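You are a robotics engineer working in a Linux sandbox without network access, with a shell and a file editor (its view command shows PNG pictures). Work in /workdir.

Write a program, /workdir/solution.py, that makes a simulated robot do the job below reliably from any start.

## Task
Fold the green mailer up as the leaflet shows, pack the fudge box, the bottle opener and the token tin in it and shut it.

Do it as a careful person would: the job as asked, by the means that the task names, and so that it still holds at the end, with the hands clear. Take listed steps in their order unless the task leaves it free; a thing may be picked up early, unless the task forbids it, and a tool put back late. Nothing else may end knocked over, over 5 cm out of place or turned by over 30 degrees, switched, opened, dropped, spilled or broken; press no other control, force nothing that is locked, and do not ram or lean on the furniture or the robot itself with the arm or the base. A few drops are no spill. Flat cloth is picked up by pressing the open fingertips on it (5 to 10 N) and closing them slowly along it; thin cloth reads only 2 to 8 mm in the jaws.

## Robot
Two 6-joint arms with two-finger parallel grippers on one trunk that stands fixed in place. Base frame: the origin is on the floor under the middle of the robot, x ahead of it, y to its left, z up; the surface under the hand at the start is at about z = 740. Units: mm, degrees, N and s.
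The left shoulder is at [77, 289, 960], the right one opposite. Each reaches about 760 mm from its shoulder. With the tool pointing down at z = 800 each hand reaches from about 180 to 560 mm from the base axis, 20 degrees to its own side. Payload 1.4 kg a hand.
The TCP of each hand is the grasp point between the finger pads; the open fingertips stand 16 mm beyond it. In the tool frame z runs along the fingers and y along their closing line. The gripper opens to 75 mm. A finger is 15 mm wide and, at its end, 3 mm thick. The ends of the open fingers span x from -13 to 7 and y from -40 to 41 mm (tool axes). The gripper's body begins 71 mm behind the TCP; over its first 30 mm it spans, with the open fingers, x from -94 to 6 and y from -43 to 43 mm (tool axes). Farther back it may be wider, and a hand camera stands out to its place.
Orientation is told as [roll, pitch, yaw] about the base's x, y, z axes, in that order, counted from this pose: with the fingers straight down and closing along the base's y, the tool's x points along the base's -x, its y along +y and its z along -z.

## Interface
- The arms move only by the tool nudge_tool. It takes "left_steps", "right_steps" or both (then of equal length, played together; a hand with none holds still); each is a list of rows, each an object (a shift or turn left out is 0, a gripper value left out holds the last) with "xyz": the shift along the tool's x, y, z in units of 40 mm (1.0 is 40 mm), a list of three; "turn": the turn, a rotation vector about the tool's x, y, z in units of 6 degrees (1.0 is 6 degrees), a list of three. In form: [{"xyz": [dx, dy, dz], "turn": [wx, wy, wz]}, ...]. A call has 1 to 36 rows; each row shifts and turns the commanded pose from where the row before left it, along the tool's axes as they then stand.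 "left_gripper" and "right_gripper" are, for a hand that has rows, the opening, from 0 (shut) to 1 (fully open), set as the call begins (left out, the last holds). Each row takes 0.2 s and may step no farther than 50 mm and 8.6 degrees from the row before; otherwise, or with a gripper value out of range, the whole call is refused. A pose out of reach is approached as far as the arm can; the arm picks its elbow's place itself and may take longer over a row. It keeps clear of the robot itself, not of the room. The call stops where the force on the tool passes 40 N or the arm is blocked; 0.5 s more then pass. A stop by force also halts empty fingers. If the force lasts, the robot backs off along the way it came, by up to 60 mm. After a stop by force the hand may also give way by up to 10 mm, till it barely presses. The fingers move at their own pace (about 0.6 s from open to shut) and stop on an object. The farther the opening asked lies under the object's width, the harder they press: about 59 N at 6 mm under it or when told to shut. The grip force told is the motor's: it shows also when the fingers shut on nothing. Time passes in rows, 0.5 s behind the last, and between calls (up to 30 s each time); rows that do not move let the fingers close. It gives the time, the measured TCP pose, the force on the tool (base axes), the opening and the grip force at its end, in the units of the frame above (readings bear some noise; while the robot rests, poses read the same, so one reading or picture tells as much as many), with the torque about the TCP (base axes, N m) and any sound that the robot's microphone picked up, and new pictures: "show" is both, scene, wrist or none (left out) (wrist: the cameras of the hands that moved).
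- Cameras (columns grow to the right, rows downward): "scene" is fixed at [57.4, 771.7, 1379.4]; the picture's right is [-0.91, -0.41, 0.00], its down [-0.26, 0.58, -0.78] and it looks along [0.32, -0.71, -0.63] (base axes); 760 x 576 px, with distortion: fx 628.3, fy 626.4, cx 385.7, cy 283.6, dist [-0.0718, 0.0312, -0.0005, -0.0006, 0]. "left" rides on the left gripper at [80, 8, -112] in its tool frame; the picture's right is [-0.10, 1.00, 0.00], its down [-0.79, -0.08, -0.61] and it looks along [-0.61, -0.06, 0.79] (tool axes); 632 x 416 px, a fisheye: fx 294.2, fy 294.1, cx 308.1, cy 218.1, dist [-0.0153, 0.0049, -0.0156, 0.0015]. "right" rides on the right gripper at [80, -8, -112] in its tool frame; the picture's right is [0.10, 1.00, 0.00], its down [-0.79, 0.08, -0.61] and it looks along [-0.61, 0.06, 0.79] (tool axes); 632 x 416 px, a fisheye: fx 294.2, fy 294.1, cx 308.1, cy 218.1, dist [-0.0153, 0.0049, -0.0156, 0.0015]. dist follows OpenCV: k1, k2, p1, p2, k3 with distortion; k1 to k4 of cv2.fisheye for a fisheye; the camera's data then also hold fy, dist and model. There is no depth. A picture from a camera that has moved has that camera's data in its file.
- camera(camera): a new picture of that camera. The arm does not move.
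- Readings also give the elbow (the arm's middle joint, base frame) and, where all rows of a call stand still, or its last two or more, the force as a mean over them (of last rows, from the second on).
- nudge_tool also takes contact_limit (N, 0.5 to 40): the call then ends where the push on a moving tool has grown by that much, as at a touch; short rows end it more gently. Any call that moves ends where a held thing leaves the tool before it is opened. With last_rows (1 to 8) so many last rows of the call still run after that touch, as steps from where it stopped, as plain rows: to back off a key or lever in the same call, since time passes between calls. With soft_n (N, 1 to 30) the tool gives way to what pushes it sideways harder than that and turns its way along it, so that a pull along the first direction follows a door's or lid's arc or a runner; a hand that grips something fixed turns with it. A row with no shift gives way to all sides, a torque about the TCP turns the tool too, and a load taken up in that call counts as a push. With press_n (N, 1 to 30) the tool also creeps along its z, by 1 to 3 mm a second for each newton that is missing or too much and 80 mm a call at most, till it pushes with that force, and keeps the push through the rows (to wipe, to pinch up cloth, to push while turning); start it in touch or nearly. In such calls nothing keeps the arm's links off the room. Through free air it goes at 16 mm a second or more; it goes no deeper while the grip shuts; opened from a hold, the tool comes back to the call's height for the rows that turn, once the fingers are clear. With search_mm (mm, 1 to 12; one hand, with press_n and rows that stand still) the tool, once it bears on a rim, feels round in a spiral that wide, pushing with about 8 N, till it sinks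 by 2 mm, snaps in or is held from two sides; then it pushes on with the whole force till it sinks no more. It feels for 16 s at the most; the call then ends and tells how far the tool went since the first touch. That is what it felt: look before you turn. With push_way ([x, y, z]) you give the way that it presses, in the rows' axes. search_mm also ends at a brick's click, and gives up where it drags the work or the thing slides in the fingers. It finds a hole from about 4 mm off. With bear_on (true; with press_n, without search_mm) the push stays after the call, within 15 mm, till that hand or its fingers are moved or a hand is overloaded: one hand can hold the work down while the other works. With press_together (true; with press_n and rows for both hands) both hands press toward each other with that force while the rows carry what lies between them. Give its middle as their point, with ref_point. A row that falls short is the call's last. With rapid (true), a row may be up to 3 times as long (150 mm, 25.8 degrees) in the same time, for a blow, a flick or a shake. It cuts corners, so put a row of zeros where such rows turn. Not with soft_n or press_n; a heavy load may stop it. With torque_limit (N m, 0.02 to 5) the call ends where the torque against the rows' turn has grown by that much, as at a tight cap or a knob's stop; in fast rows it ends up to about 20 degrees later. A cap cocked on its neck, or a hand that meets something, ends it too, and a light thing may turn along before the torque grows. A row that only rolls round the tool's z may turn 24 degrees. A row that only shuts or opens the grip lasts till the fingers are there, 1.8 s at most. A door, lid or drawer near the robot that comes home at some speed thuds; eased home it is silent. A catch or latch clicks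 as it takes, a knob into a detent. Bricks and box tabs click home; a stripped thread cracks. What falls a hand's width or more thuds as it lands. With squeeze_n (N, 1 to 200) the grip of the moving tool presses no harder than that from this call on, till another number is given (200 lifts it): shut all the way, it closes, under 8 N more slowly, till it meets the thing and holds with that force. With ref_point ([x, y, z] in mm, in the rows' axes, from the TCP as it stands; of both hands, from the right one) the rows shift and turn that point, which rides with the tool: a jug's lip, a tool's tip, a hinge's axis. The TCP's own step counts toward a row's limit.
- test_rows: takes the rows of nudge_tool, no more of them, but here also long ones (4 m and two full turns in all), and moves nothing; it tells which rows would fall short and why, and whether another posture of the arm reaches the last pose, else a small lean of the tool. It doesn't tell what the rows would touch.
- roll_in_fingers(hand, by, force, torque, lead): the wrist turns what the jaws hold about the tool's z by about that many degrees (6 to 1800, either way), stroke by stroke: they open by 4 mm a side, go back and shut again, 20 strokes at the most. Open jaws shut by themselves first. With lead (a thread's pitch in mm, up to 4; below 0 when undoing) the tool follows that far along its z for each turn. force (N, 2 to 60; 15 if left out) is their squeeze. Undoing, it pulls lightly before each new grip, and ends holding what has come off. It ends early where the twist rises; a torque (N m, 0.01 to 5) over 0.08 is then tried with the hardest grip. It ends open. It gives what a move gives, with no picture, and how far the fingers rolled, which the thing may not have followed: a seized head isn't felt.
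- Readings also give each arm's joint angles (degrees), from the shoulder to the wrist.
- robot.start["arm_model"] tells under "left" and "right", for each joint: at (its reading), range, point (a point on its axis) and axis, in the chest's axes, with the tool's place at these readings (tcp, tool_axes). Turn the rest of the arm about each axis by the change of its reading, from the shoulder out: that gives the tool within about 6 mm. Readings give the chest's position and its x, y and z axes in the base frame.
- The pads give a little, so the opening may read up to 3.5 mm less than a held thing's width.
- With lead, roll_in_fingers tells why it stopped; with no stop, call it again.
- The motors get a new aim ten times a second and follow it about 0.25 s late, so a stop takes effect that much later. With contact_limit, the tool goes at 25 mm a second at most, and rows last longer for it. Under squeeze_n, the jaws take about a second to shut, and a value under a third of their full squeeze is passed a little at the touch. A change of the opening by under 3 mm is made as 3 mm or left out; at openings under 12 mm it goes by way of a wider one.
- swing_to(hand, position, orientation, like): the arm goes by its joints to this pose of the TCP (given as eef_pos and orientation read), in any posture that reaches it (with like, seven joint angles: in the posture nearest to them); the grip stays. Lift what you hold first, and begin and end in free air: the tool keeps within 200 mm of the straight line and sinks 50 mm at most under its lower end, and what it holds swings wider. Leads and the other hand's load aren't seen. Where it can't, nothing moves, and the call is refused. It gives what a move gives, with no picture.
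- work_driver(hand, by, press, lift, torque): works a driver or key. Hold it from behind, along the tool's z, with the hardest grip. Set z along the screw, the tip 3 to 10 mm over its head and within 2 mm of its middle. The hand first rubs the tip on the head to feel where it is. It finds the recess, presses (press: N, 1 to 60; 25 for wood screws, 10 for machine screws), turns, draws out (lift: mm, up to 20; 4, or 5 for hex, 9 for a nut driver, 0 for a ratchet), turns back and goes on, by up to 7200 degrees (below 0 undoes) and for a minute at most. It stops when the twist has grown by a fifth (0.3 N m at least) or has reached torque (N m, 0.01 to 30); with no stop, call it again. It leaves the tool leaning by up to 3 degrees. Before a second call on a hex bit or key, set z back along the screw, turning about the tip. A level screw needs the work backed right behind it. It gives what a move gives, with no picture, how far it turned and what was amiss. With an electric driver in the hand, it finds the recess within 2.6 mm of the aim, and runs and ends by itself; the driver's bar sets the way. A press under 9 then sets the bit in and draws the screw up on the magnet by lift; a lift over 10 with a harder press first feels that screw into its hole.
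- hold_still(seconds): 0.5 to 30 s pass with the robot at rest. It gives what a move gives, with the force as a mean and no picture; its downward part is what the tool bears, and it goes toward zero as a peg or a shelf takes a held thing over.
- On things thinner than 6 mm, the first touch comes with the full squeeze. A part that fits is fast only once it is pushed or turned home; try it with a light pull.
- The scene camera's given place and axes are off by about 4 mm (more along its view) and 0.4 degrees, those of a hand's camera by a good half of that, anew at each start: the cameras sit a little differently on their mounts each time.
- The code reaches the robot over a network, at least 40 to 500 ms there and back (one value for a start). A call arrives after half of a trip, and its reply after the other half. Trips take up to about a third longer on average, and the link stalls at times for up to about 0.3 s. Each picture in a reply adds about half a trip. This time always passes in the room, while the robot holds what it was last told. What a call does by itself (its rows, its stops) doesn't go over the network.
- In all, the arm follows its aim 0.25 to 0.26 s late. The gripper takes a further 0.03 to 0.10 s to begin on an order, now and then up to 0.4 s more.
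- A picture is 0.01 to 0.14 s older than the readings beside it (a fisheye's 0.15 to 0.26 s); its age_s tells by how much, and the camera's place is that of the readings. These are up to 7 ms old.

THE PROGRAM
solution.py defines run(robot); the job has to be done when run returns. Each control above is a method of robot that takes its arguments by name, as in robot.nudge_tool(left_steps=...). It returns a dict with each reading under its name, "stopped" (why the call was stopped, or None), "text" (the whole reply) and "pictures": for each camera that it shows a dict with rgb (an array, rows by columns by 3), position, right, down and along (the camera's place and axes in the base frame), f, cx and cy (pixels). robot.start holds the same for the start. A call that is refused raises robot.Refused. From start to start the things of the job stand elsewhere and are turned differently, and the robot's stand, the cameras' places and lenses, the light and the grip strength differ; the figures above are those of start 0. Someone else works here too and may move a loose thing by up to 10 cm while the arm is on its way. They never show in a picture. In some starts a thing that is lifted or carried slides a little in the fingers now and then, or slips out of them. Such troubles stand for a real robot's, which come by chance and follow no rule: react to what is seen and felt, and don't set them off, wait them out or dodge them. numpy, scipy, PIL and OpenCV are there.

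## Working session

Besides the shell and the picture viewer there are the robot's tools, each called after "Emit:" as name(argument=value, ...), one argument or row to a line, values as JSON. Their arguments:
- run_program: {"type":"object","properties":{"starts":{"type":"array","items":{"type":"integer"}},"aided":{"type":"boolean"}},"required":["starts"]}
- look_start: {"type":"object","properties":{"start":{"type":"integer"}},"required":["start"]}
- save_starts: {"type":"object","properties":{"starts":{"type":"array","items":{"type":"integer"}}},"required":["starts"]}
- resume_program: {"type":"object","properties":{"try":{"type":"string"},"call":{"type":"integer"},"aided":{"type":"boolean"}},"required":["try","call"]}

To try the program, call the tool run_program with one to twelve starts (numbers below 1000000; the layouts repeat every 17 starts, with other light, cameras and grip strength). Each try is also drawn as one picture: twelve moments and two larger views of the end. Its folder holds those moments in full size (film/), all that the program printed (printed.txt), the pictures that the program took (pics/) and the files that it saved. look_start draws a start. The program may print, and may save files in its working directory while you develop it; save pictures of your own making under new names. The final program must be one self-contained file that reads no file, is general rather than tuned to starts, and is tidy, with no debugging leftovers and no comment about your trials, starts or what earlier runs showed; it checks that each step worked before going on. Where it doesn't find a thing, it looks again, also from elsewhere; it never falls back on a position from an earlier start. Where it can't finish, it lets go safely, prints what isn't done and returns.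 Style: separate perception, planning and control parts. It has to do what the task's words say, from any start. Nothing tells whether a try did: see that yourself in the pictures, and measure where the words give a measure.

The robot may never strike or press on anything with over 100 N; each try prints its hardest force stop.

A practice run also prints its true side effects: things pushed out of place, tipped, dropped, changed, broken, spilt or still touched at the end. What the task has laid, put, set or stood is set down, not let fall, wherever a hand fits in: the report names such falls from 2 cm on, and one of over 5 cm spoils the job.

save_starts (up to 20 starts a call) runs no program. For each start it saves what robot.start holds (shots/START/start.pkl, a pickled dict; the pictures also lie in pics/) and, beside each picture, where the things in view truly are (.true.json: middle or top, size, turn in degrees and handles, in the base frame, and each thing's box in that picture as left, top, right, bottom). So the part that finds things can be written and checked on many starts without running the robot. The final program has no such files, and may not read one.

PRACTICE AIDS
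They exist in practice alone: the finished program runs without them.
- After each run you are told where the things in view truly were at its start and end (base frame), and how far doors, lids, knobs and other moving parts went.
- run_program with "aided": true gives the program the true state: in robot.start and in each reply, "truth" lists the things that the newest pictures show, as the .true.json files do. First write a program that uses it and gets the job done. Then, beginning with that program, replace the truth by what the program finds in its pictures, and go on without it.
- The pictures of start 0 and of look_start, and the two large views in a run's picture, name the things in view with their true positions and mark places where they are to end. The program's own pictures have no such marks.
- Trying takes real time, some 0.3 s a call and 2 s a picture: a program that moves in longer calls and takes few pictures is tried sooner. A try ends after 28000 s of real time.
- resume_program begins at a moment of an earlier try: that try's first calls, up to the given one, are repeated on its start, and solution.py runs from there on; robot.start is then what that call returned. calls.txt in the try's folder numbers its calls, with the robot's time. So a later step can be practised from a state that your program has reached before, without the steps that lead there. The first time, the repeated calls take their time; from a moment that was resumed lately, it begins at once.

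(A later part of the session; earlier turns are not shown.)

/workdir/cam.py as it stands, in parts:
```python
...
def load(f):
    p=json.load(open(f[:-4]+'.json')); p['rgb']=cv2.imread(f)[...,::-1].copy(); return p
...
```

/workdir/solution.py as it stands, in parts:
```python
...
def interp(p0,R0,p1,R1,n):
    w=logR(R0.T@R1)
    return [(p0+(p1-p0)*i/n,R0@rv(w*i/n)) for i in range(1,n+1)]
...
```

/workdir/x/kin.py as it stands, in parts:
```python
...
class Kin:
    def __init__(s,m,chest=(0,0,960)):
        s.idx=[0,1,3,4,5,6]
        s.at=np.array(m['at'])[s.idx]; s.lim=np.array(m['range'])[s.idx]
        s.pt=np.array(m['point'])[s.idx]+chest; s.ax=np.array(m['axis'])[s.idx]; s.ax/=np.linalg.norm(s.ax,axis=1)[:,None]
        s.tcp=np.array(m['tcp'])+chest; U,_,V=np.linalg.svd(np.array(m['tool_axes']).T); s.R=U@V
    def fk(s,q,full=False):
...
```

```bash
mkdir -p /workdir/src; cd /workdir; cat > src/a_geom.py <<'E'
import numpy as np
import cv2
from scipy import ndimage, optimize
from scipy.spatial.transform import Rotation

# ======================================================================
# Geometry: poses are 4 x 4 matrices, lengths in mm, angles in degrees
# ======================================================================

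DOWN = np.diag([-1.0, 1.0, -1.0])
TABLE_Z = 740.0


def rot(vector):
    """Rotation matrices from rotation vectors."""
    v = np.radians(np.asarray(vector, float))
    return Rotation.from_rotvec(v.reshape(-1, 3)).as_matrix().reshape(v.shape[:-1] + (3, 3))


def unrot(matrix):
    """Rotation vectors from rotation matrices."""
    m = np.asarray(matrix)[..., :3, :3]
    return np.degrees(Rotation.from_matrix(m.reshape(-1, 3, 3)).as_rotvec()).reshape(m.shape[:-2] + (3,))


def frame(rotation=np.eye(3), origin=(0, 0, 0)):
    rotation, origin = np.asarray(rotation, float), np.asarray(origin, float)
    pose = np.zeros(np.broadcast_shapes(rotation.shape[:-2], origin.shape[:-1]) + (4, 4))
    pose[..., :3, :3], pose[..., :3, 3], pose[..., 3, 3] = rotation, origin, 1
    return pose


def shift(x, y, z):
    return frame(origin=(x, y, z))


def turn_about(point, vector):
    r = rot(vector)
    return frame(r, point - r @ np.asarray(point, float))


def flat_pose(x, y, yaw):
    """A frame that lies on the table."""
    return frame(rot([0, 0, yaw]), (x, y, TABLE_Z))


def yaw_of(pose):
    return np.degrees(np.arctan2(pose[1, 0], pose[0, 0]))


def wrap(angle, period=360):
    return (angle + period / 2) % period - period / 2


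def apply(pose, points):
    return np.asarray(points, float) @ pose[:3, :3].T + pose[:3, 3]


def unit(v):
    v = np.asarray(v, float)
    return v / (np.linalg.norm(v, axis=-1, keepdims=True) + 1e-12)


def gap(a, b):
    """Shift and turn that lead from pose b to pose a."""
    turn = unrot(a[..., :3, :3] @ np.swapaxes(b[..., :3, :3], -1, -2))
    return np.concatenate([a[..., :3, 3] - b[..., :3, 3], turn], -1)


def nudged(pose, step):
    return frame(rot(step[..., 3:]) @ pose[..., :3, :3], pose[..., :3, 3] + step[..., :3])


def blend(a, b, share):
    return nudged(a, np.multiply.outer(share, gap(b, a)))


inv = np.linalg.inv
E
cat > src/b_kin.py <<'E'


# ======================================================================
# Arm kinematics, and the model of how the true hand differs from its reading
# ======================================================================

JOINTS = [0, 1, 3, 4, 5, 6]
STIFFNESS = np.radians([80, 80, 80, 40, 10, 10])           # N m per degree
FRICTION_LAG = np.array([0.3, 1.25, 0.9, 0.7, 0.7, 0.55])  # degrees
BACKLASH = 0.14
# joint zeros (6), base shift and turn (6), tool shift and turn (6), sag of joints 2 to 5 (4)
ERROR_SPREAD = np.array([1, 1, 1, 4, 1, 1, 15, 15, 8, 1, 1.5, 1, 2, 2, 2, .3, .3, .3, .05, .08, .3, .5])
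ERROR_MEAN = np.concatenate([np.zeros(18), [0.03, 0.03, 0.5, 0.8]])


class Chain:
    """Forward and inverse kinematics of one arm; all methods take batches."""

    def __init__(self, model, chest):
        self.at = np.array(model["at"])[JOINTS]
        self.limits = np.array(model["range"])[JOINTS]
        self.points = np.array(model["point"])[JOINTS] + chest
        self.axes = unit(np.array(model["axis"])[JOINTS])
        axes = Rotation.from_matrix(np.array(model["tool_axes"]).T).as_matrix()
        self.tool = frame(axes, np.array(model["tcp"]) + chest)

    def links(self, q):
        """The tool's pose, and a point and the axis of each joint."""
        turns = rot((q - self.at)[..., None] * self.axes)
        moves = frame(turns, self.points - (turns @ self.points[..., None])[..., 0])
        pose, points, axes = frame(origin=np.zeros(q.shape[:-1] + (3,))), [], []
        for i in range(6):
            points.append(pose[..., :3, :3] @ self.points[i] + pose[..., :3, 3])
            axes.append(pose[..., :3, :3] @ self.axes[i])
            pose = pose @ moves[..., i, :, :]
        return pose @ self.tool, np.stack(points, -2), np.stack(axes, -2)

    def read_pose(self, q):
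        return self.links(q)[0]

    def jacobian(self, q, tool_point=(0, 0, 0)):
        """Shift (mm) and turn (degrees) per degree of each joint."""
        pose, points, axes = self.links(q)
        at = pose[..., :3, :3] @ np.asarray(tool_point, float) + pose[..., :3, 3]
        return np.swapaxes(np.concatenate([np.radians(np.cross(axes, at[..., None, :] - points)), axes], -1), -1, -2)

    def weight_torque(self, q):
        pose, points, axes = self.links(q)
        hand = pose[..., :3, :3] @ np.array([-43.0, 0, -110]) + pose[..., :3, 3]
        masses = [(points[..., 1:3, :].mean(-2), 1.3, 1), (points[..., 2:4, :].mean(-2), 1.0, 2),
                  (points[..., 4, :], 0.4, 3), (hand, 1.0, 5)]
        return sum((np.cross(c[..., None, :] - points, [0, 0, -9.81e-3 * kg]) * axes).sum(-1) * (np.arange(6) <= last)
                   for c, kg, last in masses)

    def true_pose(self, q, errors):
        sag = self.weight_torque(q) * np.concatenate([[0], errors[18:22], [0]])
        base = shift(*errors[6:9]) @ turn_about(self.points[0], errors[9:12])
        return base @ self.read_pose(q + errors[:6] + sag) @ frame(rot(errors[15:18]), errors[12:15])

    def solve(self, poses, q, errors=None):
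        """Joint angles for the poses (true ones, given errors), and by how many mm each is missed."""
        q = np.broadcast_to(q, poses.shape[:-2] + (6,)).copy()
        scale = np.array([1, 1, 1, 3, 3, 3.0])
        for _ in range(40):
            miss = gap(poses, self.read_pose(q) if errors is None else self.true_pose(q, errors)) * scale
            if np.abs(miss).max() < 0.03:
                break
            j = self.jacobian(q) * scale[:, None]
            jt = np.swapaxes(j, -1, -2)
            step = np.linalg.solve(jt @ j + 0.01 * np.eye(6), jt @ miss[..., None])[..., 0]
            step /= np.maximum(1, np.abs(step).max(-1, keepdims=True) / 25)
            q = np.clip(q + step, self.limits[:, 0] + 2, self.limits[:, 1] - 2)
        return q, np.linalg.norm(miss, axis=-1)
E
cat > src/c_cam.py <<'E'


# ======================================================================
# Perception: cameras
# ======================================================================

class View:
    """A picture with its lens; pose is the camera's frame (right, down, along)."""

    def __init__(self, picture):
        self.rgb = np.asarray(picture["rgb"], np.float32)
        self.focal = np.array([picture["f"], picture.get("fy", picture["f"])])
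        self.centre = np.array([picture["cx"], picture["cy"]])
        self.dist = np.array(picture.get("dist", np.zeros(5)), float)
        self.fisheye = picture.get("model") == "fisheye"
        axes = Rotation.from_matrix(np.array([picture[k] for k in ("right", "down", "along")]).T).as_matrix()
        self.pose = frame(axes, picture["position"])

    def pixels(self, local):
        """Pixels of points given in the camera's frame, and which of them are in the picture."""
        x, y, z = np.moveaxis(local, -1, 0)
        k = self.dist
        if self.fisheye:
            r = np.hypot(x, y) + 1e-9
            a = np.arctan2(r, z)
            s = a * (1 + a**2 * (k[0] + a**2 * (k[1] + a**2 * (k[2] + a**2 * k[3])))) / r
            u, v, seen = x * s, y * s, a < 1.08
        else:
            x, y = x / np.maximum(z, 1), y / np.maximum(z, 1)
            r2 = np.minimum(x * x + y * y, 4)
            s = 1 + r2 * (k[0] + r2 * (k[1] + r2 * k[4]))
            u = x * s + 2 * k[2] * x * y + k[3] * (r2 + 2 * x * x)
            v = y * s + k[2] * (r2 + 2 * y * y) + 2 * k[3] * x * y
            seen = (z > 1) & (r2 < 1.6)
        uv = np.stack([u, v], -1) * self.focal + self.centre
        size = np.array(self.rgb.shape[1::-1])
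        return uv, seen & np.all((uv > 2) & (uv < size - 3), -1)

    def project(self, points, pose=None):
        pose = self.pose if pose is None else pose
        return self.pixels((np.asarray(points, float) - pose[:3, 3]) @ pose[:3, :3])

    def sample(self, uv, image=None):
        uv = uv.astype(np.float32)
        return cv2.remap(self.rgb if image is None else image, uv[..., 0], uv[..., 1], cv2.INTER_LINEAR)


def finger_tips(view, mount):
    """Pixels of the two open fingertips, near where the camera's nominal mount puts them; None if unclear."""
    found = []
    for side in (-1, 1):
        tip, inside = view.project([[5, side * 39, 16], [-6, side * 39, -14]], mount)[0]
        corner = np.round(tip).astype(int) - 30
        patch = cv2.GaussianBlur(view.rgb[corner[1]:corner[1] + 90, corner[0]:corner[0] + 60], (0, 0), 0.6)
        u, v = np.round(inside).astype(int) - corner
        finger = np.median(patch[v - 3:v + 4, u - 3:u + 4].reshape(-1, 3), 0)
        around = patch[12:18, 18:42].reshape(-1, 3)
        contrast = np.median(around, 0) - finger
        share = (patch - finger) @ contrast / (contrast @ contrast + 1e-6)
        if np.linalg.norm(contrast) < 20 or share[12:18, 18:42].std() > 0.15:
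            return None
        labels = ndimage.label(ndimage.binary_opening(share < 0.5, np.ones((2, 2))))[0]
        rows, cols = np.nonzero((labels == labels[v, u]) & (labels > 0))
        if not len(rows):
            return None
        near = rows < rows.min() + 4
        seen = corner + [cols[near].mean(), rows[near].mean() - 2]
        if np.linalg.norm(seen - tip) > 14:
            return None
        found.append(seen)
    return np.array(found)
E
cat > t1.py <<'E'
exec(open('src/a_geom.py').read()+open('src/b_kin.py').read()+open('src/c_cam.py').read())
import pickle
np.set_printoptions(precision=2,suppress=True,linewidth=200)
for h in('left','right'):
  T=[];M=[]
  for s in range(17):
    st=pickle.load(open(f'shots/{s}/start.pkl','rb'));v=View(st['pictures'][h])
    tool=frame(Rotation.from_euler('xyz',st[h+'_orientation'],degrees=True).as_matrix()@DOWN,st[h+'_eef_pos'])
    m=inv(tool)@v.pose;t=finger_tips(v,m)
    if t is None: print(h,s,None);continue
    r=optimize.least_squares(lambda d:(v.project(np.array([[5,-39,16],[5,39,16]])+d,m)[0]-t).ravel(),np.zeros(3));T.append(r.x);M.append(m[:3,3]-r.x)
    print(h,s,r.x,m[:3,3],np.abs(r.fun).max().round(2))
  print(np.mean(T,0),np.std(T,0),np.std(M,0))
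E
python3 t1.py
```

```text
left 0 [ 1.88  1.21 -2.69] [  80.01    8.58 -111.8 ] 0.17
left 1 [-0.42 -2.83 -0.02] [  79.24    7.02 -111.48] 0.08
left 2 [ 3.02 -1.45 -3.27] [  78.77    7.51 -111.62] 0.1
left 3 None
left 4 [ 3.33 -0.06 -4.93] [  78.96    7.49 -111.71] 0.87
left 5 [ 0.49  1.02 -0.87] [  79.15    8.5  -111.75] 0.23
left 6 [ 0.33 -0.06 -1.54] [  78.86    7.03 -111.88] 0.04
left 7 [2.46 0.25 3.31] [  79.87    8.27 -111.03] 0.54
left 8 None
left 9 [ 1.26 -0.08 -2.13] [  80.08    7.72 -112.02] 0.41
left 10 [ 1.9   0.51 -1.72] [  79.18    8.25 -111.57] 0.02
left 11 [ 1.17 -0.22  0.92] [  79.35    7.19 -112.04] 0.06
left 12 [-2.63  1.83  5.61] [  79.63    8.6  -111.74] 0.26
left 13 None
left 14 [ 0.88 -2.85 -1.02] [  79.13    7.29 -111.62] 0.01
left 15 [ 1.2   0.83 -3.28] [  79.36    7.18 -111.94] 0.37
left 16 [-1.9  -0.12 -1.05] [  79.97    8.28 -112.03] 0.19
[ 0.93 -0.14 -0.91] [1.64 1.33 2.64] [1.81 1.05 2.57]
right 0 None
right 1 [ 4.61 -1.25 -1.15] [  79.76   -8.17 -112.05] 0.37
right 2 [ 3.91 -1.73 -0.52] [  79.67   -8.08 -111.55] 0.83
right 3 None
right 4 None
right 5 [ 1.37  0.14 -0.28] [  79.42   -7.79 -111.96] 0.03
right 6 [ 2.52 -2.78 -1.3 ] [  79.64   -7.91 -112.07] 0.01
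right 7 [ 2.78 -2.03 -0.87] [  79.27   -8.08 -111.95] 0.14
right 8 None
right 9 [ 5.12  0.1  -3.39] [  79.9    -7.44 -112.01] 0.35
right 10 [-0.63 -1.17  1.09] [  79.23   -7.55 -111.77] 0.29
right 11 [-0.38 -2.28 -1.05] [  79.7    -8.11 -111.69] 0.24
right 12 [ 4.33  2.32 -4.71] [  79.42   -7.29 -111.92] 0.4
right 13 None
right 14 [-0.17  0.93 -0.  ] [  79.54   -8.16 -111.85] 0.04
right 15 [ 4.76 -2.42 -3.23] [  79.91   -7.95 -111.95] 0.51
right 16 [ 0.71  1.2  -0.88] [  79.66   -7.18 -112.22] 0.45
[ 2.41 -0.75 -1.36] [2.07 1.58 1.56] [1.97 1.38 1.52]
```

```bash
cd /workdir; sed -i 's/\[\[5, side \* 39, 16\], \[-6/[FINGER_CORNERS[(side + 1) \/\/ 2], [-6/; s/^def finger_tips/FINGER_CORNERS = np.array([[6.5, -39, 15], [6.5, 39, 15]])\n\n\ndef finger_tips/' src/c_cam.py
cat > src/d_mailer.py <<'E'


# ======================================================================
# The mailer: panels as cut from the flat blank. x runs along the long walls, y toward the lid.
# ======================================================================

BOARD = 2.6
LEFT, RIGHT = -1, 1


def mirrored(half):
    return half + [(-x, y) for x, y in half[::-1]]


def blank_panels():
    """name: (parent, a point of the crease, the flat direction away from the crease, outline)."""
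    notch = [(10, -121.8), (7, -114.8), (0.1, -111.8)]
    panels = {
        "base": (None, None, None, mirrored([(98.4, -59), (98.4, 59)])),
        "front": ("base", (0, -59), (0, -1), mirrored(notch[::-1] + [(95, -121.8), (95, -59)])),
        "back": ("base", (0, 59), (0, 1), mirrored([(95, 59), (95, 122)])),
        "lid": ("back", (0, 122), (0, 1), mirrored([(87, 122), (87, 236.7)])),
        "tuck": ("lid", (0, 236.7), (0, 1), mirrored([(82.5, 236.7), (82.2, 274.6), (77, 286.9), (65.1, 294.4)])),
    }
    ear = [(95, 62), (145, 62), (149.5, 66), (149.5, 104.1), (124.4, 118), (95, 119.9)]
    wing = [(87, 124.7), (99.9, 127.3), (112.5, 135.5), (126.3, 150.2), (140.8, 172.9), (140.8, 211.8), (87, 230.8)]
    for s in (LEFT, RIGHT):
        for name, parent, crease, outline in (
                ("front ear", "front", 95, [(x, -y) for x, y in ear]),
                ("back ear", "back", 95, ear),
                ("outer", "base", 98.4, [(98.4, -60.5), (161.3, -60.5), (161.3, 60.5), (98.4, 60.5)]),
                ("top", ("outer", s), 161.3, [(161.3, -56.6), (168.1, -56.3), (168.1, 56.3), (161.3, 56.6)]),
                ("inner", ("top", s), 168.1, [(168.1, -56.3), (228.7, -53.4), (228.7, 53.4), (168.1, 56.3)]),
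                ("wing", "lid", 87, wing)):
            panels[name, s] = (parent, (s * crease, 0), (s, 0), [(s * x, y) for x, y in outline])
    return panels


PANELS = blank_panels()


def panel_poses(angles):
    """Where each panel's flat coordinates lie in the base panel's frame, at these crease angles."""
    poses = {}
    for name, (parent, crease, away, _) in PANELS.items():
        if parent is None:
            poses[name] = np.eye(4)
        else:
            axis = np.array([away[1], -away[0], 0.0])
            poses[name] = poses[parent] @ turn_about(np.array([*crease, BOARD / 2]), axis * angles.get(name, 0))
    return poses


def on_blank(points):
    """Which flat points lie on the card."""
    shapes = [np.array(p[3], np.float32) for p in PANELS.values()]
    return np.array([any(cv2.pointPolygonTest(s, (float(x), float(y)), False) >= 0 for s in shapes) for x, y in points])


def blank_rim(step=4.0):
    """Points along the flat blank's outer rim, with their outward normals."""
    points, normals = [], []
    for *_, outline in PANELS.values():
        corners = np.array(outline, float)
        sense = np.sign(cv2.contourArea(corners.astype(np.float32), True))
        for a, b in zip(corners, np.roll(corners, -1, 0)):
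            length = np.linalg.norm(b - a)
            if length > 11:
                along = np.linspace(3, length - 3, max(2, int(length / step)))
                points += list(a + np.outer(along, (b - a) / length))
                normals += [sense * np.array([b[1] - a[1], a[0] - b[0]]) / length] * len(along)
    points, normals = np.array(points), np.array(normals)
    tab = (np.abs(points[:, 0]) > 225) & (np.abs(np.abs(points[:, 1]) - 31) < 13)
    keep = ~on_blank(points + 5 * normals) & ~tab
    return (np.column_stack([points[keep], np.full(keep.sum(), BOARD)]),
            np.column_stack([normals[keep], np.zeros(keep.sum())]))


RIM, RIM_NORMALS = blank_rim()
E
cat > src/e_see.py <<'E'


# ======================================================================
# Perception: the flat blank
# ======================================================================

def rim_edges(view, camera, reach):
    """Where green gives way to the table near each rim point; camera is in the blank's frame."""
    uv, seen = view.project(RIM, camera)
    tangent = unit(view.project(RIM + np.cross(RIM_NORMALS, [0, 0, 1]), camera)[0] - uv)
    normal = tangent[:, ::-1] * [1, -1]
    normal *= np.sign(((view.project(RIM + RIM_NORMALS, camera)[0] - uv) * normal).sum(1))[:, None]
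    steps = np.arange(-reach - 4, reach + 4.1, 0.5)
    colour = view.sample(uv[:, None] + steps[:, None] * normal[:, None], cv2.GaussianBlur(view.rgb, (0, 0), 0.7))
    green, red = colour[..., 1] - colour[..., 0], colour[..., 0]
    drop = green[:, 6:-10] - green[:, 10:-6]
    i, k = np.arange(len(RIM)), np.clip(drop.argmax(1), 1, drop.shape[1] - 2)
    a, b, c = drop[i, k - 1], drop[i, k], drop[i, k + 1]
    offset = steps[k + 8] + 0.5 * np.clip(0.5 * (a - c) / (a - 2 * b + c - 1e-6), -1, 1)
    seen &= (green[i, k + 2] > 5) & (green[i, k + 15] < -18) & (red[i, k + 15] > 1.3 * red[i, k + 2])
    return uv + offset[:, None] * normal, normal, seen


def fit_camera_to_blank(view, camera, reaches=(35, 25, 12, 6, 3, 3)):
    """The camera's pose in the flat blank's frame, from a guess of it; None if too little of the rim fits."""
    step = np.zeros(6)
    for reach in reaches:
        edges, normal, seen = rim_edges(view, nudged(camera, step), reach)
        if seen.sum() < 30:
            return None

        def misfit(s):
            across = ((view.project(RIM[seen], nudged(camera, s))[0] - edges[seen]) * normal[seen]).sum(1)
            return np.concatenate([across, s[:3] / 40, s[3:] / 10])

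        fit = optimize.least_squares(misfit, step, loss="cauchy", f_scale=reach / 5, x_scale=[1, 1, 1, .3, .3, .3])
        step = fit.x
    return nudged(camera, step) if (np.abs(fit.fun[:-6]) < 0.7).sum() >= 100 else None
E
cat > src/f_ctl.py <<'E'


# ======================================================================
# Control: the arms, commanded in true room coordinates
# ======================================================================

TIP = np.array([0.0, 0, 16])   # the shut fingertips in the tool's frame


class Trouble(Exception):
    """A step did not work."""


class Arm:
    def __init__(self, name, start):
        self.name = name
        self.chain = Chain(start["arm_model"][name], np.array(start["chest position"]))
        self.errors = ERROR_MEAN.copy()
        self.sightings = []
        self.heading = np.zeros(6)
        self.push = np.zeros(6)
        self.take(start)
        self.aim, self.aim_q, self.goal_q = self.reading, self.q, self.q
        self.mount = self.nominal_mount = inv(self.reading) @ View(start["pictures"][name]).pose

    def take(self, reply):
        turn = Rotation.from_euler("xyz", reply[self.name + "_orientation"], degrees=True).as_matrix()
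        self.reading = frame(turn @ DOWN, reply[self.name + "_eef_pos"])
        self.q = self.chain.solve(self.reading, np.array(reply[self.name + "_joint angles"])[JOINTS])[0]
        self.force = np.array(reply.get(self.name + "_mean force", reply[self.name + "_wrist_force"]))
        self.width = reply[self.name + "_gripper_width"]

    @property
    def link_q(self):
        """The links' angles: the motors' angles less the play in the gears."""
        return self.q - BACKLASH * np.clip((self.aim_q - self.q) / FRICTION_LAG, -1, 1)

    @property
    def pose(self):
        """Where the fingertips truly are."""
        return self.chain.true_pose(self.link_q, self.errors) @ shift(*TIP)

    @property
    def goal(self):
        """Where the fingertips were last sent."""
        return self.chain.true_pose(self.goal_q, self.errors) @ shift(*TIP)

    @property
    def camera(self):
        return self.chain.true_pose(self.link_q, self.errors) @ self.mount

    def joints_for(self, poses):
        return self.chain.solve(poses @ shift(*-TIP), self.goal_q, self.errors)

    def plan(self, poses, forces):
        """Joint aims that follow the poses in spite of friction, and push with the forces."""
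        q, miss = self.joints_for(poses)
        if miss.max() > 4:
            raise Trouble(f"the {self.name} hand cannot reach {np.round(poses[miss.argmax(), :3, 3])}")
        push = (np.degrees(self.chain.jacobian(q, TIP)[:, :3]) * forces[..., None]).sum(1) / 1000 / STIFFNESS
        aims = []
        for row, extra in zip(q, push):
            moved = row - self.goal_q
            self.heading = np.clip(self.heading + moved / 0.15, -1, 1)
            aims.append(row + (FRICTION_LAG + BACKLASH) * self.heading + extra)
            self.goal_q, self.push = row, extra
        return np.array(aims)

    def correction(self):
        """A joint aim that takes each joint the rest of the way to its goal."""
        miss = self.goal_q - self.link_q
        lag = self.aim_q - self.q
        far = np.abs(miss) > 0.12
        onward = lag * np.sign(miss) > 0.7 * FRICTION_LAG
        aim = np.where(onward, self.aim_q + miss, self.goal_q + np.sign(miss) * (FRICTION_LAG + BACKLASH))
        self.heading = np.where(far, np.sign(miss), self.heading)
        return np.where(far, aim, self.aim_q)

    def calibrate(self, blanks):
        """Fit the error model to the sightings: (link angles, blank number, camera in the blank's frame)."""
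        q = np.array([s[0] for s in self.sightings])
        seen = np.array([blanks[s[1]] @ s[2] for s in self.sightings]) @ inv(self.mount)

        def misfit(errors):
            miss = gap(seen, self.chain.true_pose(q, errors)) / [.7, .7, .7, .15, .15, .15]
            return np.concatenate([miss.ravel(), (errors - ERROR_MEAN) / ERROR_SPREAD])

        fit = optimize.least_squares(misfit, self.errors, x_scale=ERROR_SPREAD)
        self.errors = fit.x
        return np.abs(fit.fun[:6 * len(q)]).max()


class Rig:
    """Both arms."""

    def __init__(self, robot):
        self.robot = robot
        self.left, self.right = Arm("left", robot.start), Arm("right", robot.start)
        self.arms = [self.left, self.right]
        self.reply = robot.start

    def take(self, reply):
        self.reply = reply
        for arm in self.arms:
            arm.take(reply)

    def send(self, aims, grips=None, **options):
        """Play joint aims, {arm: rows}; returns False if the robot stopped or fell short."""
        count = max(len(a) for a in aims.values())
        tracks = {arm: np.vstack([arm.aim_q, a] + [a[-1:]] * (count - len(a))) for arm, a in aims.items()}
        strides = np.array([gap(p[1:], p[:-1]) for p in (arm.chain.read_pose(t) for arm, t in tracks.items())])
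        parts = np.maximum(np.linalg.norm(strides[..., :3], axis=-1) / 45, np.linalg.norm(strides[..., 3:], axis=-1) / 8)
        times = np.concatenate([i + np.arange(1, n + 1) / n for i, n in enumerate(parts.max(0).astype(int) + 1)])
        for first in range(0, len(times), 36):
            call = dict(options)
            for arm, track in tracks.items():
                q = np.array([np.interp(times[first:first + 36], np.arange(count + 1), joint) for joint in track.T]).T
                poses = arm.chain.read_pose(q)
                steps = inv(np.concatenate([[arm.aim], poses[:-1]])) @ poses
                call[arm.name + "_steps"] = [{"xyz": (s[:3, 3] / 40).tolist(), "turn": (unrot(s) / 6).tolist()}
                                             for s in steps]
                if grips and arm in grips:
                    call[arm.name + "_gripper"] = float(np.clip(grips[arm] / 75, 0, 1))
                arm.aim, arm.aim_q = poses[-1], q[-1]
            self.take(self.robot.nudge_tool(**call))
            if self.reply["stopped"] or "short" in self.reply["text"]:
                log("STOP", self.reply["stopped"], [l for l in self.reply["text"].split("\n") if "short" in l])
                for arm in tracks:
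                    arm.aim, arm.aim_q, arm.goal_q = arm.reading, arm.q, arm.q
                return False
        return True

    def move(self, paths, speed=150, push=None, grips=None, rest=1, **options):
        """Take the fingertips through poses, {arm: poses}, in step with each other. push: {arm: force or forces}."""
        ways = {arm: np.concatenate([[arm.goal], np.reshape(p, (-1, 4, 4))]) for arm, p in paths.items()}
        legs = np.array([gap(w[1:], w[:-1]) for w in ways.values()])
        lengths = np.maximum(np.linalg.norm(legs[..., :3], axis=-1), 4 * np.linalg.norm(legs[..., 3:], axis=-1)).max(0)
        marks = np.concatenate([[0], np.cumsum(lengths + 1e-3)])
        count = int(marks[-1] / (0.2 * speed)) + 1
        at = np.interp(np.arange(1, count + 1) / count * marks[-1], marks, np.arange(len(marks)))
        leg = np.minimum(at.astype(int), len(lengths) - 1)
        aims = {}
        for (arm, way), steps in zip(ways.items(), legs):
            poses = nudged(way[leg], steps[leg] * (at - leg)[:, None])
            forces = np.broadcast_to((push or {}).get(arm, np.zeros(3)), (len(lengths), 3))[leg]
            rows = arm.plan(poses, forces)
            aims[arm] = np.vstack([rows] + [rows[-1:]] * rest)
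        return self.send(aims, grips, **options)

    def settle(self, *arms, within=1.2, tries=3):
        """Bring free hands the last millimetres to their goals."""
        for _ in range(tries):
            off = [arm for arm in arms if np.linalg.norm(arm.pose[:3, 3] - arm.goal[:3, 3]) > within]
            if not off or not self.send({arm: np.array([arm.correction()] * 2) for arm in off}):
                break

    def grip(self, widths, **options):
        return self.send({arm: np.array([arm.aim_q] * 4) for arm in widths}, widths, **options)

    def look(self, arm=None):
        """A new picture from a hand's camera, placed by the error model, or from the scene camera."""
        name = arm.name if arm else "scene"
        reply = self.robot.camera(camera=name)
        view = View(reply["pictures"][name])
        if arm:
            if arm.name + "_eef_pos" in reply:
                self.take(reply)
            view.pose = arm.camera
        self.seen = reply
        return view


def hand(point, yaw=0, lean=(0, 0)):
    """A fingertip pose: fingers down, the hand's bulk toward yaw, then the wrist leant over toward lean (x, y)."""
    return frame(rot([-lean[1], lean[0], 0]) @ rot([0, 0, yaw]) @ DOWN, point)
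E
cat > x/dbg.py <<'E'
import pickle, json, os, sys, time
LOG=open('log.txt','w')
def _f(x):
    if isinstance(x,np.ndarray): return np.round(x.astype(float),1).tolist()
    if isinstance(x,(float,np.floating)): return round(float(x),2)
    if isinstance(x,dict): return {k:_f(v) for k,v in x.items()}
    if isinstance(x,(list,tuple)): return [_f(v) for v in x]
    return x
def log(*a): print(*[_f(x) for x in a],file=LOG,flush=True)
def tru(reply):
    o={}
    for t in reply.get('truth',[]):
        n=t['name'].replace('green mailer ','').replace('left','L').replace('right','R').replace(' wall','')
        if 'now' in t: o[n]=t['now']
        elif n=='green mailer': o['M']=t['centre']+[t['yaw'],t['tilt']]
    return ' '.join(f'{k}={v}' for k,v in sorted(o.items()))
E
cat > x/cal.py <<'E'
def calibrate(rig,M):
    for arm,s in((rig.left,1),(rig.right,-1)):
        other=rig.right if s==1 else rig.left
        rig.move({other:hand([300,-s*380,960]),arm:hand([330,s*200,940],-20*s)},grips={arm:75})
        c=M[:3,3]
        tips=[]
        for dx,dy,z,yaw,lx,ly in[(30,20,170,-20,0,0),(40,60,110,-50,-20,20),(-40,90,90,20,0,30),(60,-40,80,-70,-25,0),(0,-60,130,0,10,-20),(-70,20,70,-100,-20,15),(50,110,70,50,-20,10),(20,0,90,-35,-30,-10)]:
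            rig.move({arm:hand(c+[dx,s*dy,z],s*yaw,(lx,s*ly))},rest=3)
            v=rig.look(arm);cam=fit_camera_to_blank(v,inv(M)@v.pose)
            t=finger_tips(v,arm.nominal_mount)
            if t is not None:
                tips.append(t);t=np.median(tips,0)
                d=optimize.least_squares(lambda d:np.r_[(v.project(FINGER_CORNERS,shift(*d)@arm.nominal_mount)[0]-t).ravel()/.6,d/2],np.zeros(3)).x
                arm.mount=shift(*d)@arm.nominal_mount
            if cam is None: log('nofit');continue
            e=gap(M@cam@inv(arm.mount),arm.pose@shift(*-TIP));tr=gap(arm.pose,arm.goal)
            arm.sightings.append((arm.link_q,0,cam));w=arm.calibrate([M])
            log(arm.name,'pred err',e,'track',tr,w,len(tips))
        log(arm.errors,arm.mount[:3,3]-arm.nominal_mount[:3,3])
def save(rig,name,**k):
    pickle.dump(({a.name:{n:v for n,v in a.__dict__.items() if n!='chain'} for a in rig.arms},{a.name:a.chain.__dict__ for a in rig.arms},k),open(name,'wb'))
def restore(robot,f):
    A,C,k=pickle.load(open(f,'rb'));rig=Rig.__new__(Rig);rig.robot=robot;rig.arms=[]
    for n in('left','right'):
        a=Arm.__new__(Arm);a.__dict__=A[n];a.chain=Chain.__new__(Chain);a.chain.__dict__=C[n];setattr(rig,n,a);rig.arms.append(a)
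    rig.reply=robot.start
    return rig,k
E
cat > x/e3.py <<'E'
def run(robot):
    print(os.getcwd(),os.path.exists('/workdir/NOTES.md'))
    rig=Rig(robot);M=flat_pose(448,7.6,-93.6);L,R=rig.arms
    calibrate(rig,M)
    rig.move({L:hand([380,250,900],-30),R:hand([380,-250,900],30)},grips={L:0,R:0})
    save(rig,'cal.pkl',M=M);log('SAVED',rig.reply['t'])
    for k in range(4):
        rig.move({L:M@hand([-60+30*k,10*k,40-5*k],60,(-20,0))});log('track',gap(L.pose,L.goal))
        for i in range(3): rig.settle(L,within=.5,tries=1);log('  settle',gap(L.pose,L.goal))
    rig.move({L:M@hand([-50,0,15],60,(-20,0))});rig.settle(L)
    for z in(8,5,2.6):
        rig.move({L:M@hand([-50,0,z],60,(-20,0))},rest=3);log(z,(inv(M)@L.pose)[:3,3],L.force)
    for F in(4,8,12,16,20):
        rig.move({L:M@hand([-50,0,2.6],60,(-20,0))},push={L:np.array([0,0,-F])},rest=3);log(F,(inv(M)@L.pose)[:3,3],L.force,L.aim_q-L.q,L.push,tru(rig.reply))
    v=rig.look(L);log(list(rig.seen.keys()));cam=fit_camera_to_blank(v,inv(M)@v.pose)
    if cam is not None: log('true tip',(cam@inv(L.mount)@shift(*TIP))[:3,3])
E
cat src/[a-f]_*.py x/dbg.py x/cal.py x/e3.py > solution.py
```

```text
(no output)
```

Emit:
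run_program(
  starts=[16],
  aided=true,
)

```text
start 16: the program crashed; ended at 2 s after 1 calls; force stops 0; side effects: none; picture: runs/004_start16/film.png
truly, at the start (base frame, mm): green mailer middle [448.0, 8.0, 741.0], turned -94.0 degrees; fudge box middle [599.0, 433.0, 748.0], turned 173.0 degrees; green mailer inside top [452.0, 7.0, 743.0], turned -94.0 degrees; bottle opener middle [699.0, -274.0, 748.0], turned -14.0 degrees; token tin middle [587.0, -212.0, 748.0], turned 62.0 degrees; green mailer left front ear middle [367.0, 134.0, 741.0], turned to -0.0 degrees (shut 90.0, open 0.0); green mailer front wall middle [358.0, 13.0, 741.0], turned to -0.0 degrees (shut 90.0, open 0.0); green mailer left outer wall middle [456.0, 137.0, 741.0], turned to -0.0 degrees (shut 90.0, open 0.0); green mailer left wall top middle [459.0, 172.0, 741.0], turned to 0.0 degrees (shut 90.0, open 0.0); green mailer right front ear middle [351.0, -108.0, 741.0], turned to -0.0 degrees (shut 90.0, open 0.0); green mailer left inner wall middle [461.0, 206.0, 741.0], turned to 0.0 degrees (shut 90.0, open 0.0); green mailer left back ear middle [545.0, 123.0, 741.0], turned to 0.0 degrees (shut 90.0, open 0.0); green mailer right outer wall middle [440.0, -122.0, 741.0], turned to -0.0 degrees (shut 90.0, open 0.0); green mailer back wall middle [538.0, 2.0, 741.0], turned to -0.0 degrees (shut 90.0, open 0.0); green mailer right wall top middle [437.0, -157.0, 741.0], turned to 0.0 degrees (shut 90.0, open 0.0); green mailer right inner wall middle [435.0, -191.0, 741.0], turned to 0.0 degrees (shut 90.0, open 0.0)
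truly, at the end (base frame, mm): green mailer middle [448.0, 8.0, 741.0], turned -94.0 degrees; fudge box middle [599.0, 433.0, 748.0], turned 173.0 degrees; green mailer inside top [452.0, 7.0, 743.0], turned -94.0 degrees; bottle opener middle [699.0, -274.0, 748.0], turned -14.0 degrees; token tin middle [587.0, -212.0, 748.0], turned 62.0 degrees; green mailer left front ear middle [367.0, 134.0, 741.0], turned to -0.0 degrees (shut 90.0, open 0.0); green mailer left inner wall middle [461.0, 206.0, 741.0], turned to 0.0 degrees (shut 90.0, open 0.0); green mailer left wall top middle [459.0, 172.0, 741.0], turned to 0.0 degrees (shut 90.0, open 0.0); green mailer left outer wall middle [456.0, 137.0, 741.0], turned to -0.0 degrees (shut 90.0, open 0.0); green mailer front wall middle [358.0, 13.0, 741.0], turned to -0.0 degrees (shut 90.0, open 0.0); green mailer left back ear middle [545.0, 123.0, 741.0], turned to 0.0 degrees (shut 90.0, open 0.0); green mailer right inner wall middle [435.0, -191.0, 741.0], turned to 0.0 degrees (shut 90.0, open 0.0); green mailer right wall top middle [437.0, -157.0, 741.0], turned to 0.0 degrees (shut 90.0, open 0.0); green mailer back wall middle [538.0, 2.0, 741.0], turned to -0.0 degrees (shut 90.0, open 0.0); green mailer right front ear middle [351.0, -108.0, 741.0], turned to -0.0 degrees (shut 90.0, open 0.0); green mailer right outer wall middle [440.0, -122.0, 741.0], turned to -0.0 degrees (shut 90.0, open 0.0)
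truly, parts that move: green mailer left front ear turns from 90 (shut) to 0 (open) degrees: -0 at the start, -0 to -0 on the way, -0 at the end; green mailer front wall turns from 90 (shut) to 0 (open) degrees: -0 at the start, -0 to -0 on the way, -0 at the end; green mailer left outer wall turns from 90 (shut) to 0 (open) degrees: -0 at the start, -0 to -0 on the way, -0 at the end; green mailer left wall top turns from 90 (shut) to 0 (open) degrees: 0 at the start, 0 to 0 on the way, 0 at the end; green mailer right front ear turns from 90 (shut) to 0 (open) degrees: -0 at the start, -0 to -0 on the way, -0 at the end; green mailer left inner wall turns from 90 (shut) to 0 (open) degrees: 0 at the start, 0 to 0 on the way, 0 at the end; green mailer left back ear turns from 90 (shut) to 0 (open) degrees: 0 at the start, 0 to 0 on the way, 0 at the end; green mailer right outer wall turns from 90 (shut) to 0 (open) degrees: -0 at the start, -0 to -0 on the way, -0 at the end
/workdir/runs/004_start16 True
Traceback (most recent call last):
  File "solution.py", line 564, in run
    calibrate(rig,M)
    ~~~~~~~~~^^^^^^^
  File "solution.py", line 541, in calibrate
    rig.move({arm:hand(c+[dx,s*dy,z],s*yaw,(lx,s*ly))},rest=3)
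    ~~~~~~~~^^^^^^^^^^^^^^^^^^^^^^^^^^^^^^^^^^^^^^^^^^^^^^^^^^
  File "solution.py", line 488, in move
    rows = arm.plan(poses, forces)
  File "solution.py", line 401, in plan
    raise Trouble(f"the {self.name} hand cannot reach {np.round(poses[miss.argmax(), :3, 3])}")
<run_path>.Trouble: the left hand cannot reach [441.  71. 917.]
```

```bash
cd /workdir; cat $(ls -d runs/* | tail -1)/log.txt | cut -c1-330; tail -3 $(ls -d runs/* | tail -1)/calls.txt
```

```text
1 2.0 s nudge_tool
```

```bash
cd /workdir; cat > t2.py <<'E'
exec(''.join(open(f'src/{f}.py').read() for f in['a_geom','b_kin','c_cam','d_mailer','e_see','f_ctl']))
import pickle
st=pickle.load(open('shots/16/start.pkl','rb'));a=Arm('left',st)
print('max outward lean of wrist (neg = must lean toward shoulder), yaw=0 radial')
for z in(0,30,60,120,180,240,300):
    o=[]
    for r in range(200,701,50):
        ls=np.arange(-60,61,2);P=np.array([hand([60+r,300,740+z],0,(l,0)) for l in ls])
        q,m=a.chain.solve(P@shift(*-TIP),np.array([0,40,80,45,90,0.]));ok=ls[m<1]
        o.append(f'{r}:{ok.min()}..{ok.max()}' if len(ok) else f'{r}:--')
    print(z,*[x.ljust(13) for x in o])
E
python3 t2.py
cat > dry.py <<'E'
"""kinematic stand-in: checks syntax, reach and row limits of solution.py"""
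import sys,os,pickle,runpy,numpy as np
os.makedirs('/tmp/dry',exist_ok=True);os.chdir('/tmp/dry')
G=runpy.run_path('/workdir/solution.py');g=G['run'].__globals__
from scipy.spatial.transform import Rotation
class Robot:
    class Refused(Exception): pass
    def __init__(s,n):
        s.start=pickle.load(open(f'/workdir/shots/{n}/start.pkl','rb'));s.r=dict(s.start);s.n=0
        s.a={h:g['Arm'](h,s.start) for h in('left','right')}
    def sync(s,rig):
        for a in rig.arms: s.a[a.name].aim=a.aim;s.a[a.name].q=a.q
    def nudge_tool(s,**k):
        s.n+=1
        for h,a in s.a.items():
            rows=k.get(h+'_steps',[]);assert len(rows)<=36
            for row in rows:
                d=np.array(row.get('xyz',[0,0,0]))*40;w=np.array(row.get('turn',[0,0,0]))*6
                assert np.linalg.norm(d)<=50 and np.linalg.norm(w)<=8.6,(d,w)
                a.aim=a.aim@g['frame'](g['rot'](w),d);q=a.chain.solve(a.aim,a.q)[0];f=g['FRICTION_LAG'];a.q=np.clip(a.q,q-f,q+f)
            P=a.chain.read_pose(a.q);s.r[h+'_eef_pos']=P[:3,3];s.r[h+'_orientation']=Rotation.from_matrix(P[:3,:3]@g['DOWN']).as_euler('xyz',degrees=True)
            s.r[h+'_joint angles']=np.insert(a.q,2,0)
            if h+'_gripper' in k: s.r[h+'_gripper_width']=75*k[h+'_gripper']
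        s.r['t']+=.7+.2*max(len(k.get(h+'_steps',[])) for h in s.a);return dict(s.r)
    def camera(s,camera): return dict(s.r)
    def hold_still(s,seconds): return dict(s.r)
    def test_rows(s,**k): return dict(s.r,text='ok')
r=Robot(int(sys.argv[1]) if len(sys.argv)>1 else 16)
if 'restore' in g:
    o=g['restore']
    def rs(*a):
        x=o(*a);r.sync(x[0]);return x
    g['restore']=rs
g['DRY']=True
g['run'](r);print('dry ok',r.n,'calls',round(r.r['t']),'s')
E
```

```text
max outward lean of wrist (neg = must lean toward shoulder), yaw=0 radial
0 200:-28..58   250:-40..48   300:-54..38   350:-60..28   400:-60..18   450:-60..8    500:-60..-2   550:-60..-14  600:-60..-24  650:-60..-36  700:-60..-50 
30 200:-32..56   250:-42..46   300:-54..36   350:-60..26   400:-60..18   450:-60..8    500:-60..-4   550:-60..-14  600:-60..-26  650:-60..-36  700:-60..-50 
60 200:-36..52   250:-44..42   300:-56..32   350:-60..24   400:-60..16   450:-60..6    500:-60..-4   550:-60..-16  600:-60..-26  650:-60..-38  700:-60..-50 
120 200:-50..42   250:-54..34   300:-60..26   350:-60..18   400:-60..10   450:-60..2    500:-60..-8   550:-60..-18  600:-60..-30  650:-60..-40  700:-60..-52 
180 200:-60..28   250:-60..22   300:-60..16   350:-60..10   400:-60..2    450:-60..-4   500:-60..-14  550:-60..-24  600:-60..-34  650:-60..-44  700:-60..-56 
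240 200:-60..8    250:-60..6    300:-60..4    350:-60..-2   400:-60..-6   450:-60..-12  500:-60..-20  550:-60..-30  600:-60..-40  650:-60..-50  700:-60..-60 
300 200:-60..-10  250:-60..-8   300:-60..-10  350:-60..-12  400:-60..-16  450:-60..-22  500:-60..-28  550:-60..-38  600:-60..-46  650:-60..-56  700:--       
```

```bash
cd /workdir; python3 - <<'E'
s=open('x/cal.py').read()
s=s.replace("[(30,20,170,-20,0,0),(40,60,110,-50,-20,20),(-40,90,90,20,0,30),(60,-40,80,-70,-25,0),(0,-60,130,0,10,-20),(-70,20,70,-100,-20,15),(50,110,70,50,-20,10),(20,0,90,-35,-30,-10)]","[(20,30,160,-20,-20,10),(40,60,110,-50,-20,20),(-40,90,90,20,0,30),(60,-40,80,-70,-30,10),(0,-40,130,0,-35,-10),(-70,20,70,-100,-20,15),(50,110,70,40,-20,10),(20,0,90,-35,-30,-10)]")
open('x/cal.py','w').write(s)
s=open('x/e3.py').read()
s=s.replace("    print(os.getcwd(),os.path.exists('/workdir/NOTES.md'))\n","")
s=s.replace("60,(-20,0))","60,(-20,-15))")
open('x/e3.py','w').write(s)
E
cat > mk <<'E'
#!/bin/bash
cd /workdir; cat src/[a-y]_*.py x/dbg.py x/cal.py x/$1.py > solution.py; [ "$2" = nodry ] || python3 dry.py $2 2>&1 | tail -4
E
cat > last <<'E'
#!/bin/bash
ls -d /workdir/runs/* | tail -${1:-1} | head -1
E
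chmod +x mk last; ./mk e3
```

```text
dry ok 32 calls 88 s
```

Emit:
run_program(
  starts=[16],
  aided=true,
)

```text
start 16: the program ran to its end; ended at 121 s after 63 calls; force stops 0; side effects: invite box is still touched; picture: runs/005_start16/film.png
truly, at the start (base frame, mm): green mailer middle [448.0, 8.0, 741.0], turned -94.0 degrees; fudge box middle [599.0, 433.0, 748.0], turned 173.0 degrees; green mailer inside top [452.0, 7.0, 743.0], turned -94.0 degrees; bottle opener middle [699.0, -274.0, 748.0], turned -14.0 degrees; token tin middle [587.0, -212.0, 748.0], turned 62.0 degrees; green mailer left front ear middle [367.0, 134.0, 741.0], turned to -0.0 degrees (shut 90.0, open 0.0); green mailer front wall middle [358.0, 13.0, 741.0], turned to -0.0 degrees (shut 90.0, open 0.0); green mailer left outer wall middle [456.0, 137.0, 741.0], turned to -0.0 degrees (shut 90.0, open 0.0); green mailer left wall top middle [459.0, 172.0, 741.0], turned to 0.0 degrees (shut 90.0, open 0.0); green mailer right front ear middle [351.0, -108.0, 741.0], turned to -0.0 degrees (shut 90.0, open 0.0); green mailer left inner wall middle [461.0, 206.0, 741.0], turned to 0.0 degrees (shut 90.0, open 0.0); green mailer left back ear middle [545.0, 123.0, 741.0], turned to 0.0 degrees (shut 90.0, open 0.0); green mailer right outer wall middle [440.0, -122.0, 741.0], turned to -0.0 degrees (shut 90.0, open 0.0); green mailer back wall middle [538.0, 2.0, 741.0], turned to -0.0 degrees (shut 90.0, open 0.0); green mailer right wall top middle [437.0, -157.0, 741.0], turned to 0.0 degrees (shut 90.0, open 0.0); green mailer right inner wall middle [435.0, -191.0, 741.0], turned to 0.0 degrees (shut 90.0, open 0.0)
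truly, at the end (base frame, mm): green mailer middle [448.0, 7.0, 741.0], turned -94.0 degrees; fudge box middle [599.0, 433.0, 748.0], turned 173.0 degrees; green mailer inside top [452.0, 7.0, 743.0], turned -94.0 degrees; bottle opener middle [699.0, -274.0, 748.0], turned -14.0 degrees; token tin middle [587.0, -212.0, 748.0], turned 62.0 degrees; green mailer left outer wall middle [456.0, 137.0, 741.0], turned to 0.0 degrees (shut 90.0, open 0.0); green mailer front wall middle [358.0, 13.0, 741.0], turned to 0.0 degrees (shut 90.0, open 0.0); green mailer left front ear middle [367.0, 134.0, 741.0], turned to 0.0 degrees (shut 90.0, open 0.0); green mailer left wall top middle [459.0, 172.0, 742.0], turned to -0.0 degrees (shut 90.0, open 0.0); green mailer back wall middle [539.0, 2.0, 741.0], turned to 0.0 degrees (shut 90.0, open 0.0); green mailer left back ear middle [545.0, 123.0, 741.0], turned to 0.0 degrees (shut 90.0, open 0.0); green mailer left inner wall middle [461.0, 206.0, 742.0], turned to -0.0 degrees (shut 90.0, open 0.0); green mailer right outer wall middle [440.0, -122.0, 741.0], turned to 0.0 degrees (shut 90.0, open 0.0); green mailer left lid wing middle [635.0, 106.0, 742.0], turned to 0.0 degrees (shut 90.0, open 0.0); green mailer lid middle [627.0, -4.0, 742.0], turned to -0.0 degrees (shut 90.0, open 0.0); green mailer right inner wall middle [435.0, -191.0, 742.0], turned to -0.0 degrees (shut 90.0, open 0.0)
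truly, parts that move: green mailer left front ear turns from 90 (shut) to 0 (open) degrees: -0 at the start, -0 to -0 on the way, 0 at the end; green mailer front wall turns from 90 (shut) to 0 (open) degrees: -0 at the start, -0 to -0 on the way, 0 at the end; green mailer left outer wall turns from 90 (shut) to 0 (open) degrees: -0 at the start, -0 to -0 on the way, 0 at the end; green mailer left wall top turns from 90 (shut) to 0 (open) degrees: 0 at the start, 0 to 0 on the way, -0 at the end; green mailer right front ear turns from 90 (shut) to 0 (open) degrees: -0 at the start, -0 to -0 on the way, -0 at the end; green mailer left inner wall turns from 90 (shut) to 0 (open) degrees: 0 at the start, 0 to 0 on the way, -0 at the end; green mailer left back ear turns from 90 (shut) to 0 (open) degrees: 0 at the start, 0 to 0 on the way, 0 at the end; green mailer right outer wall turns from 90 (shut) to 0 (open) degrees: -0 at the start, -0 to -0 on the way, 0 at the end
```

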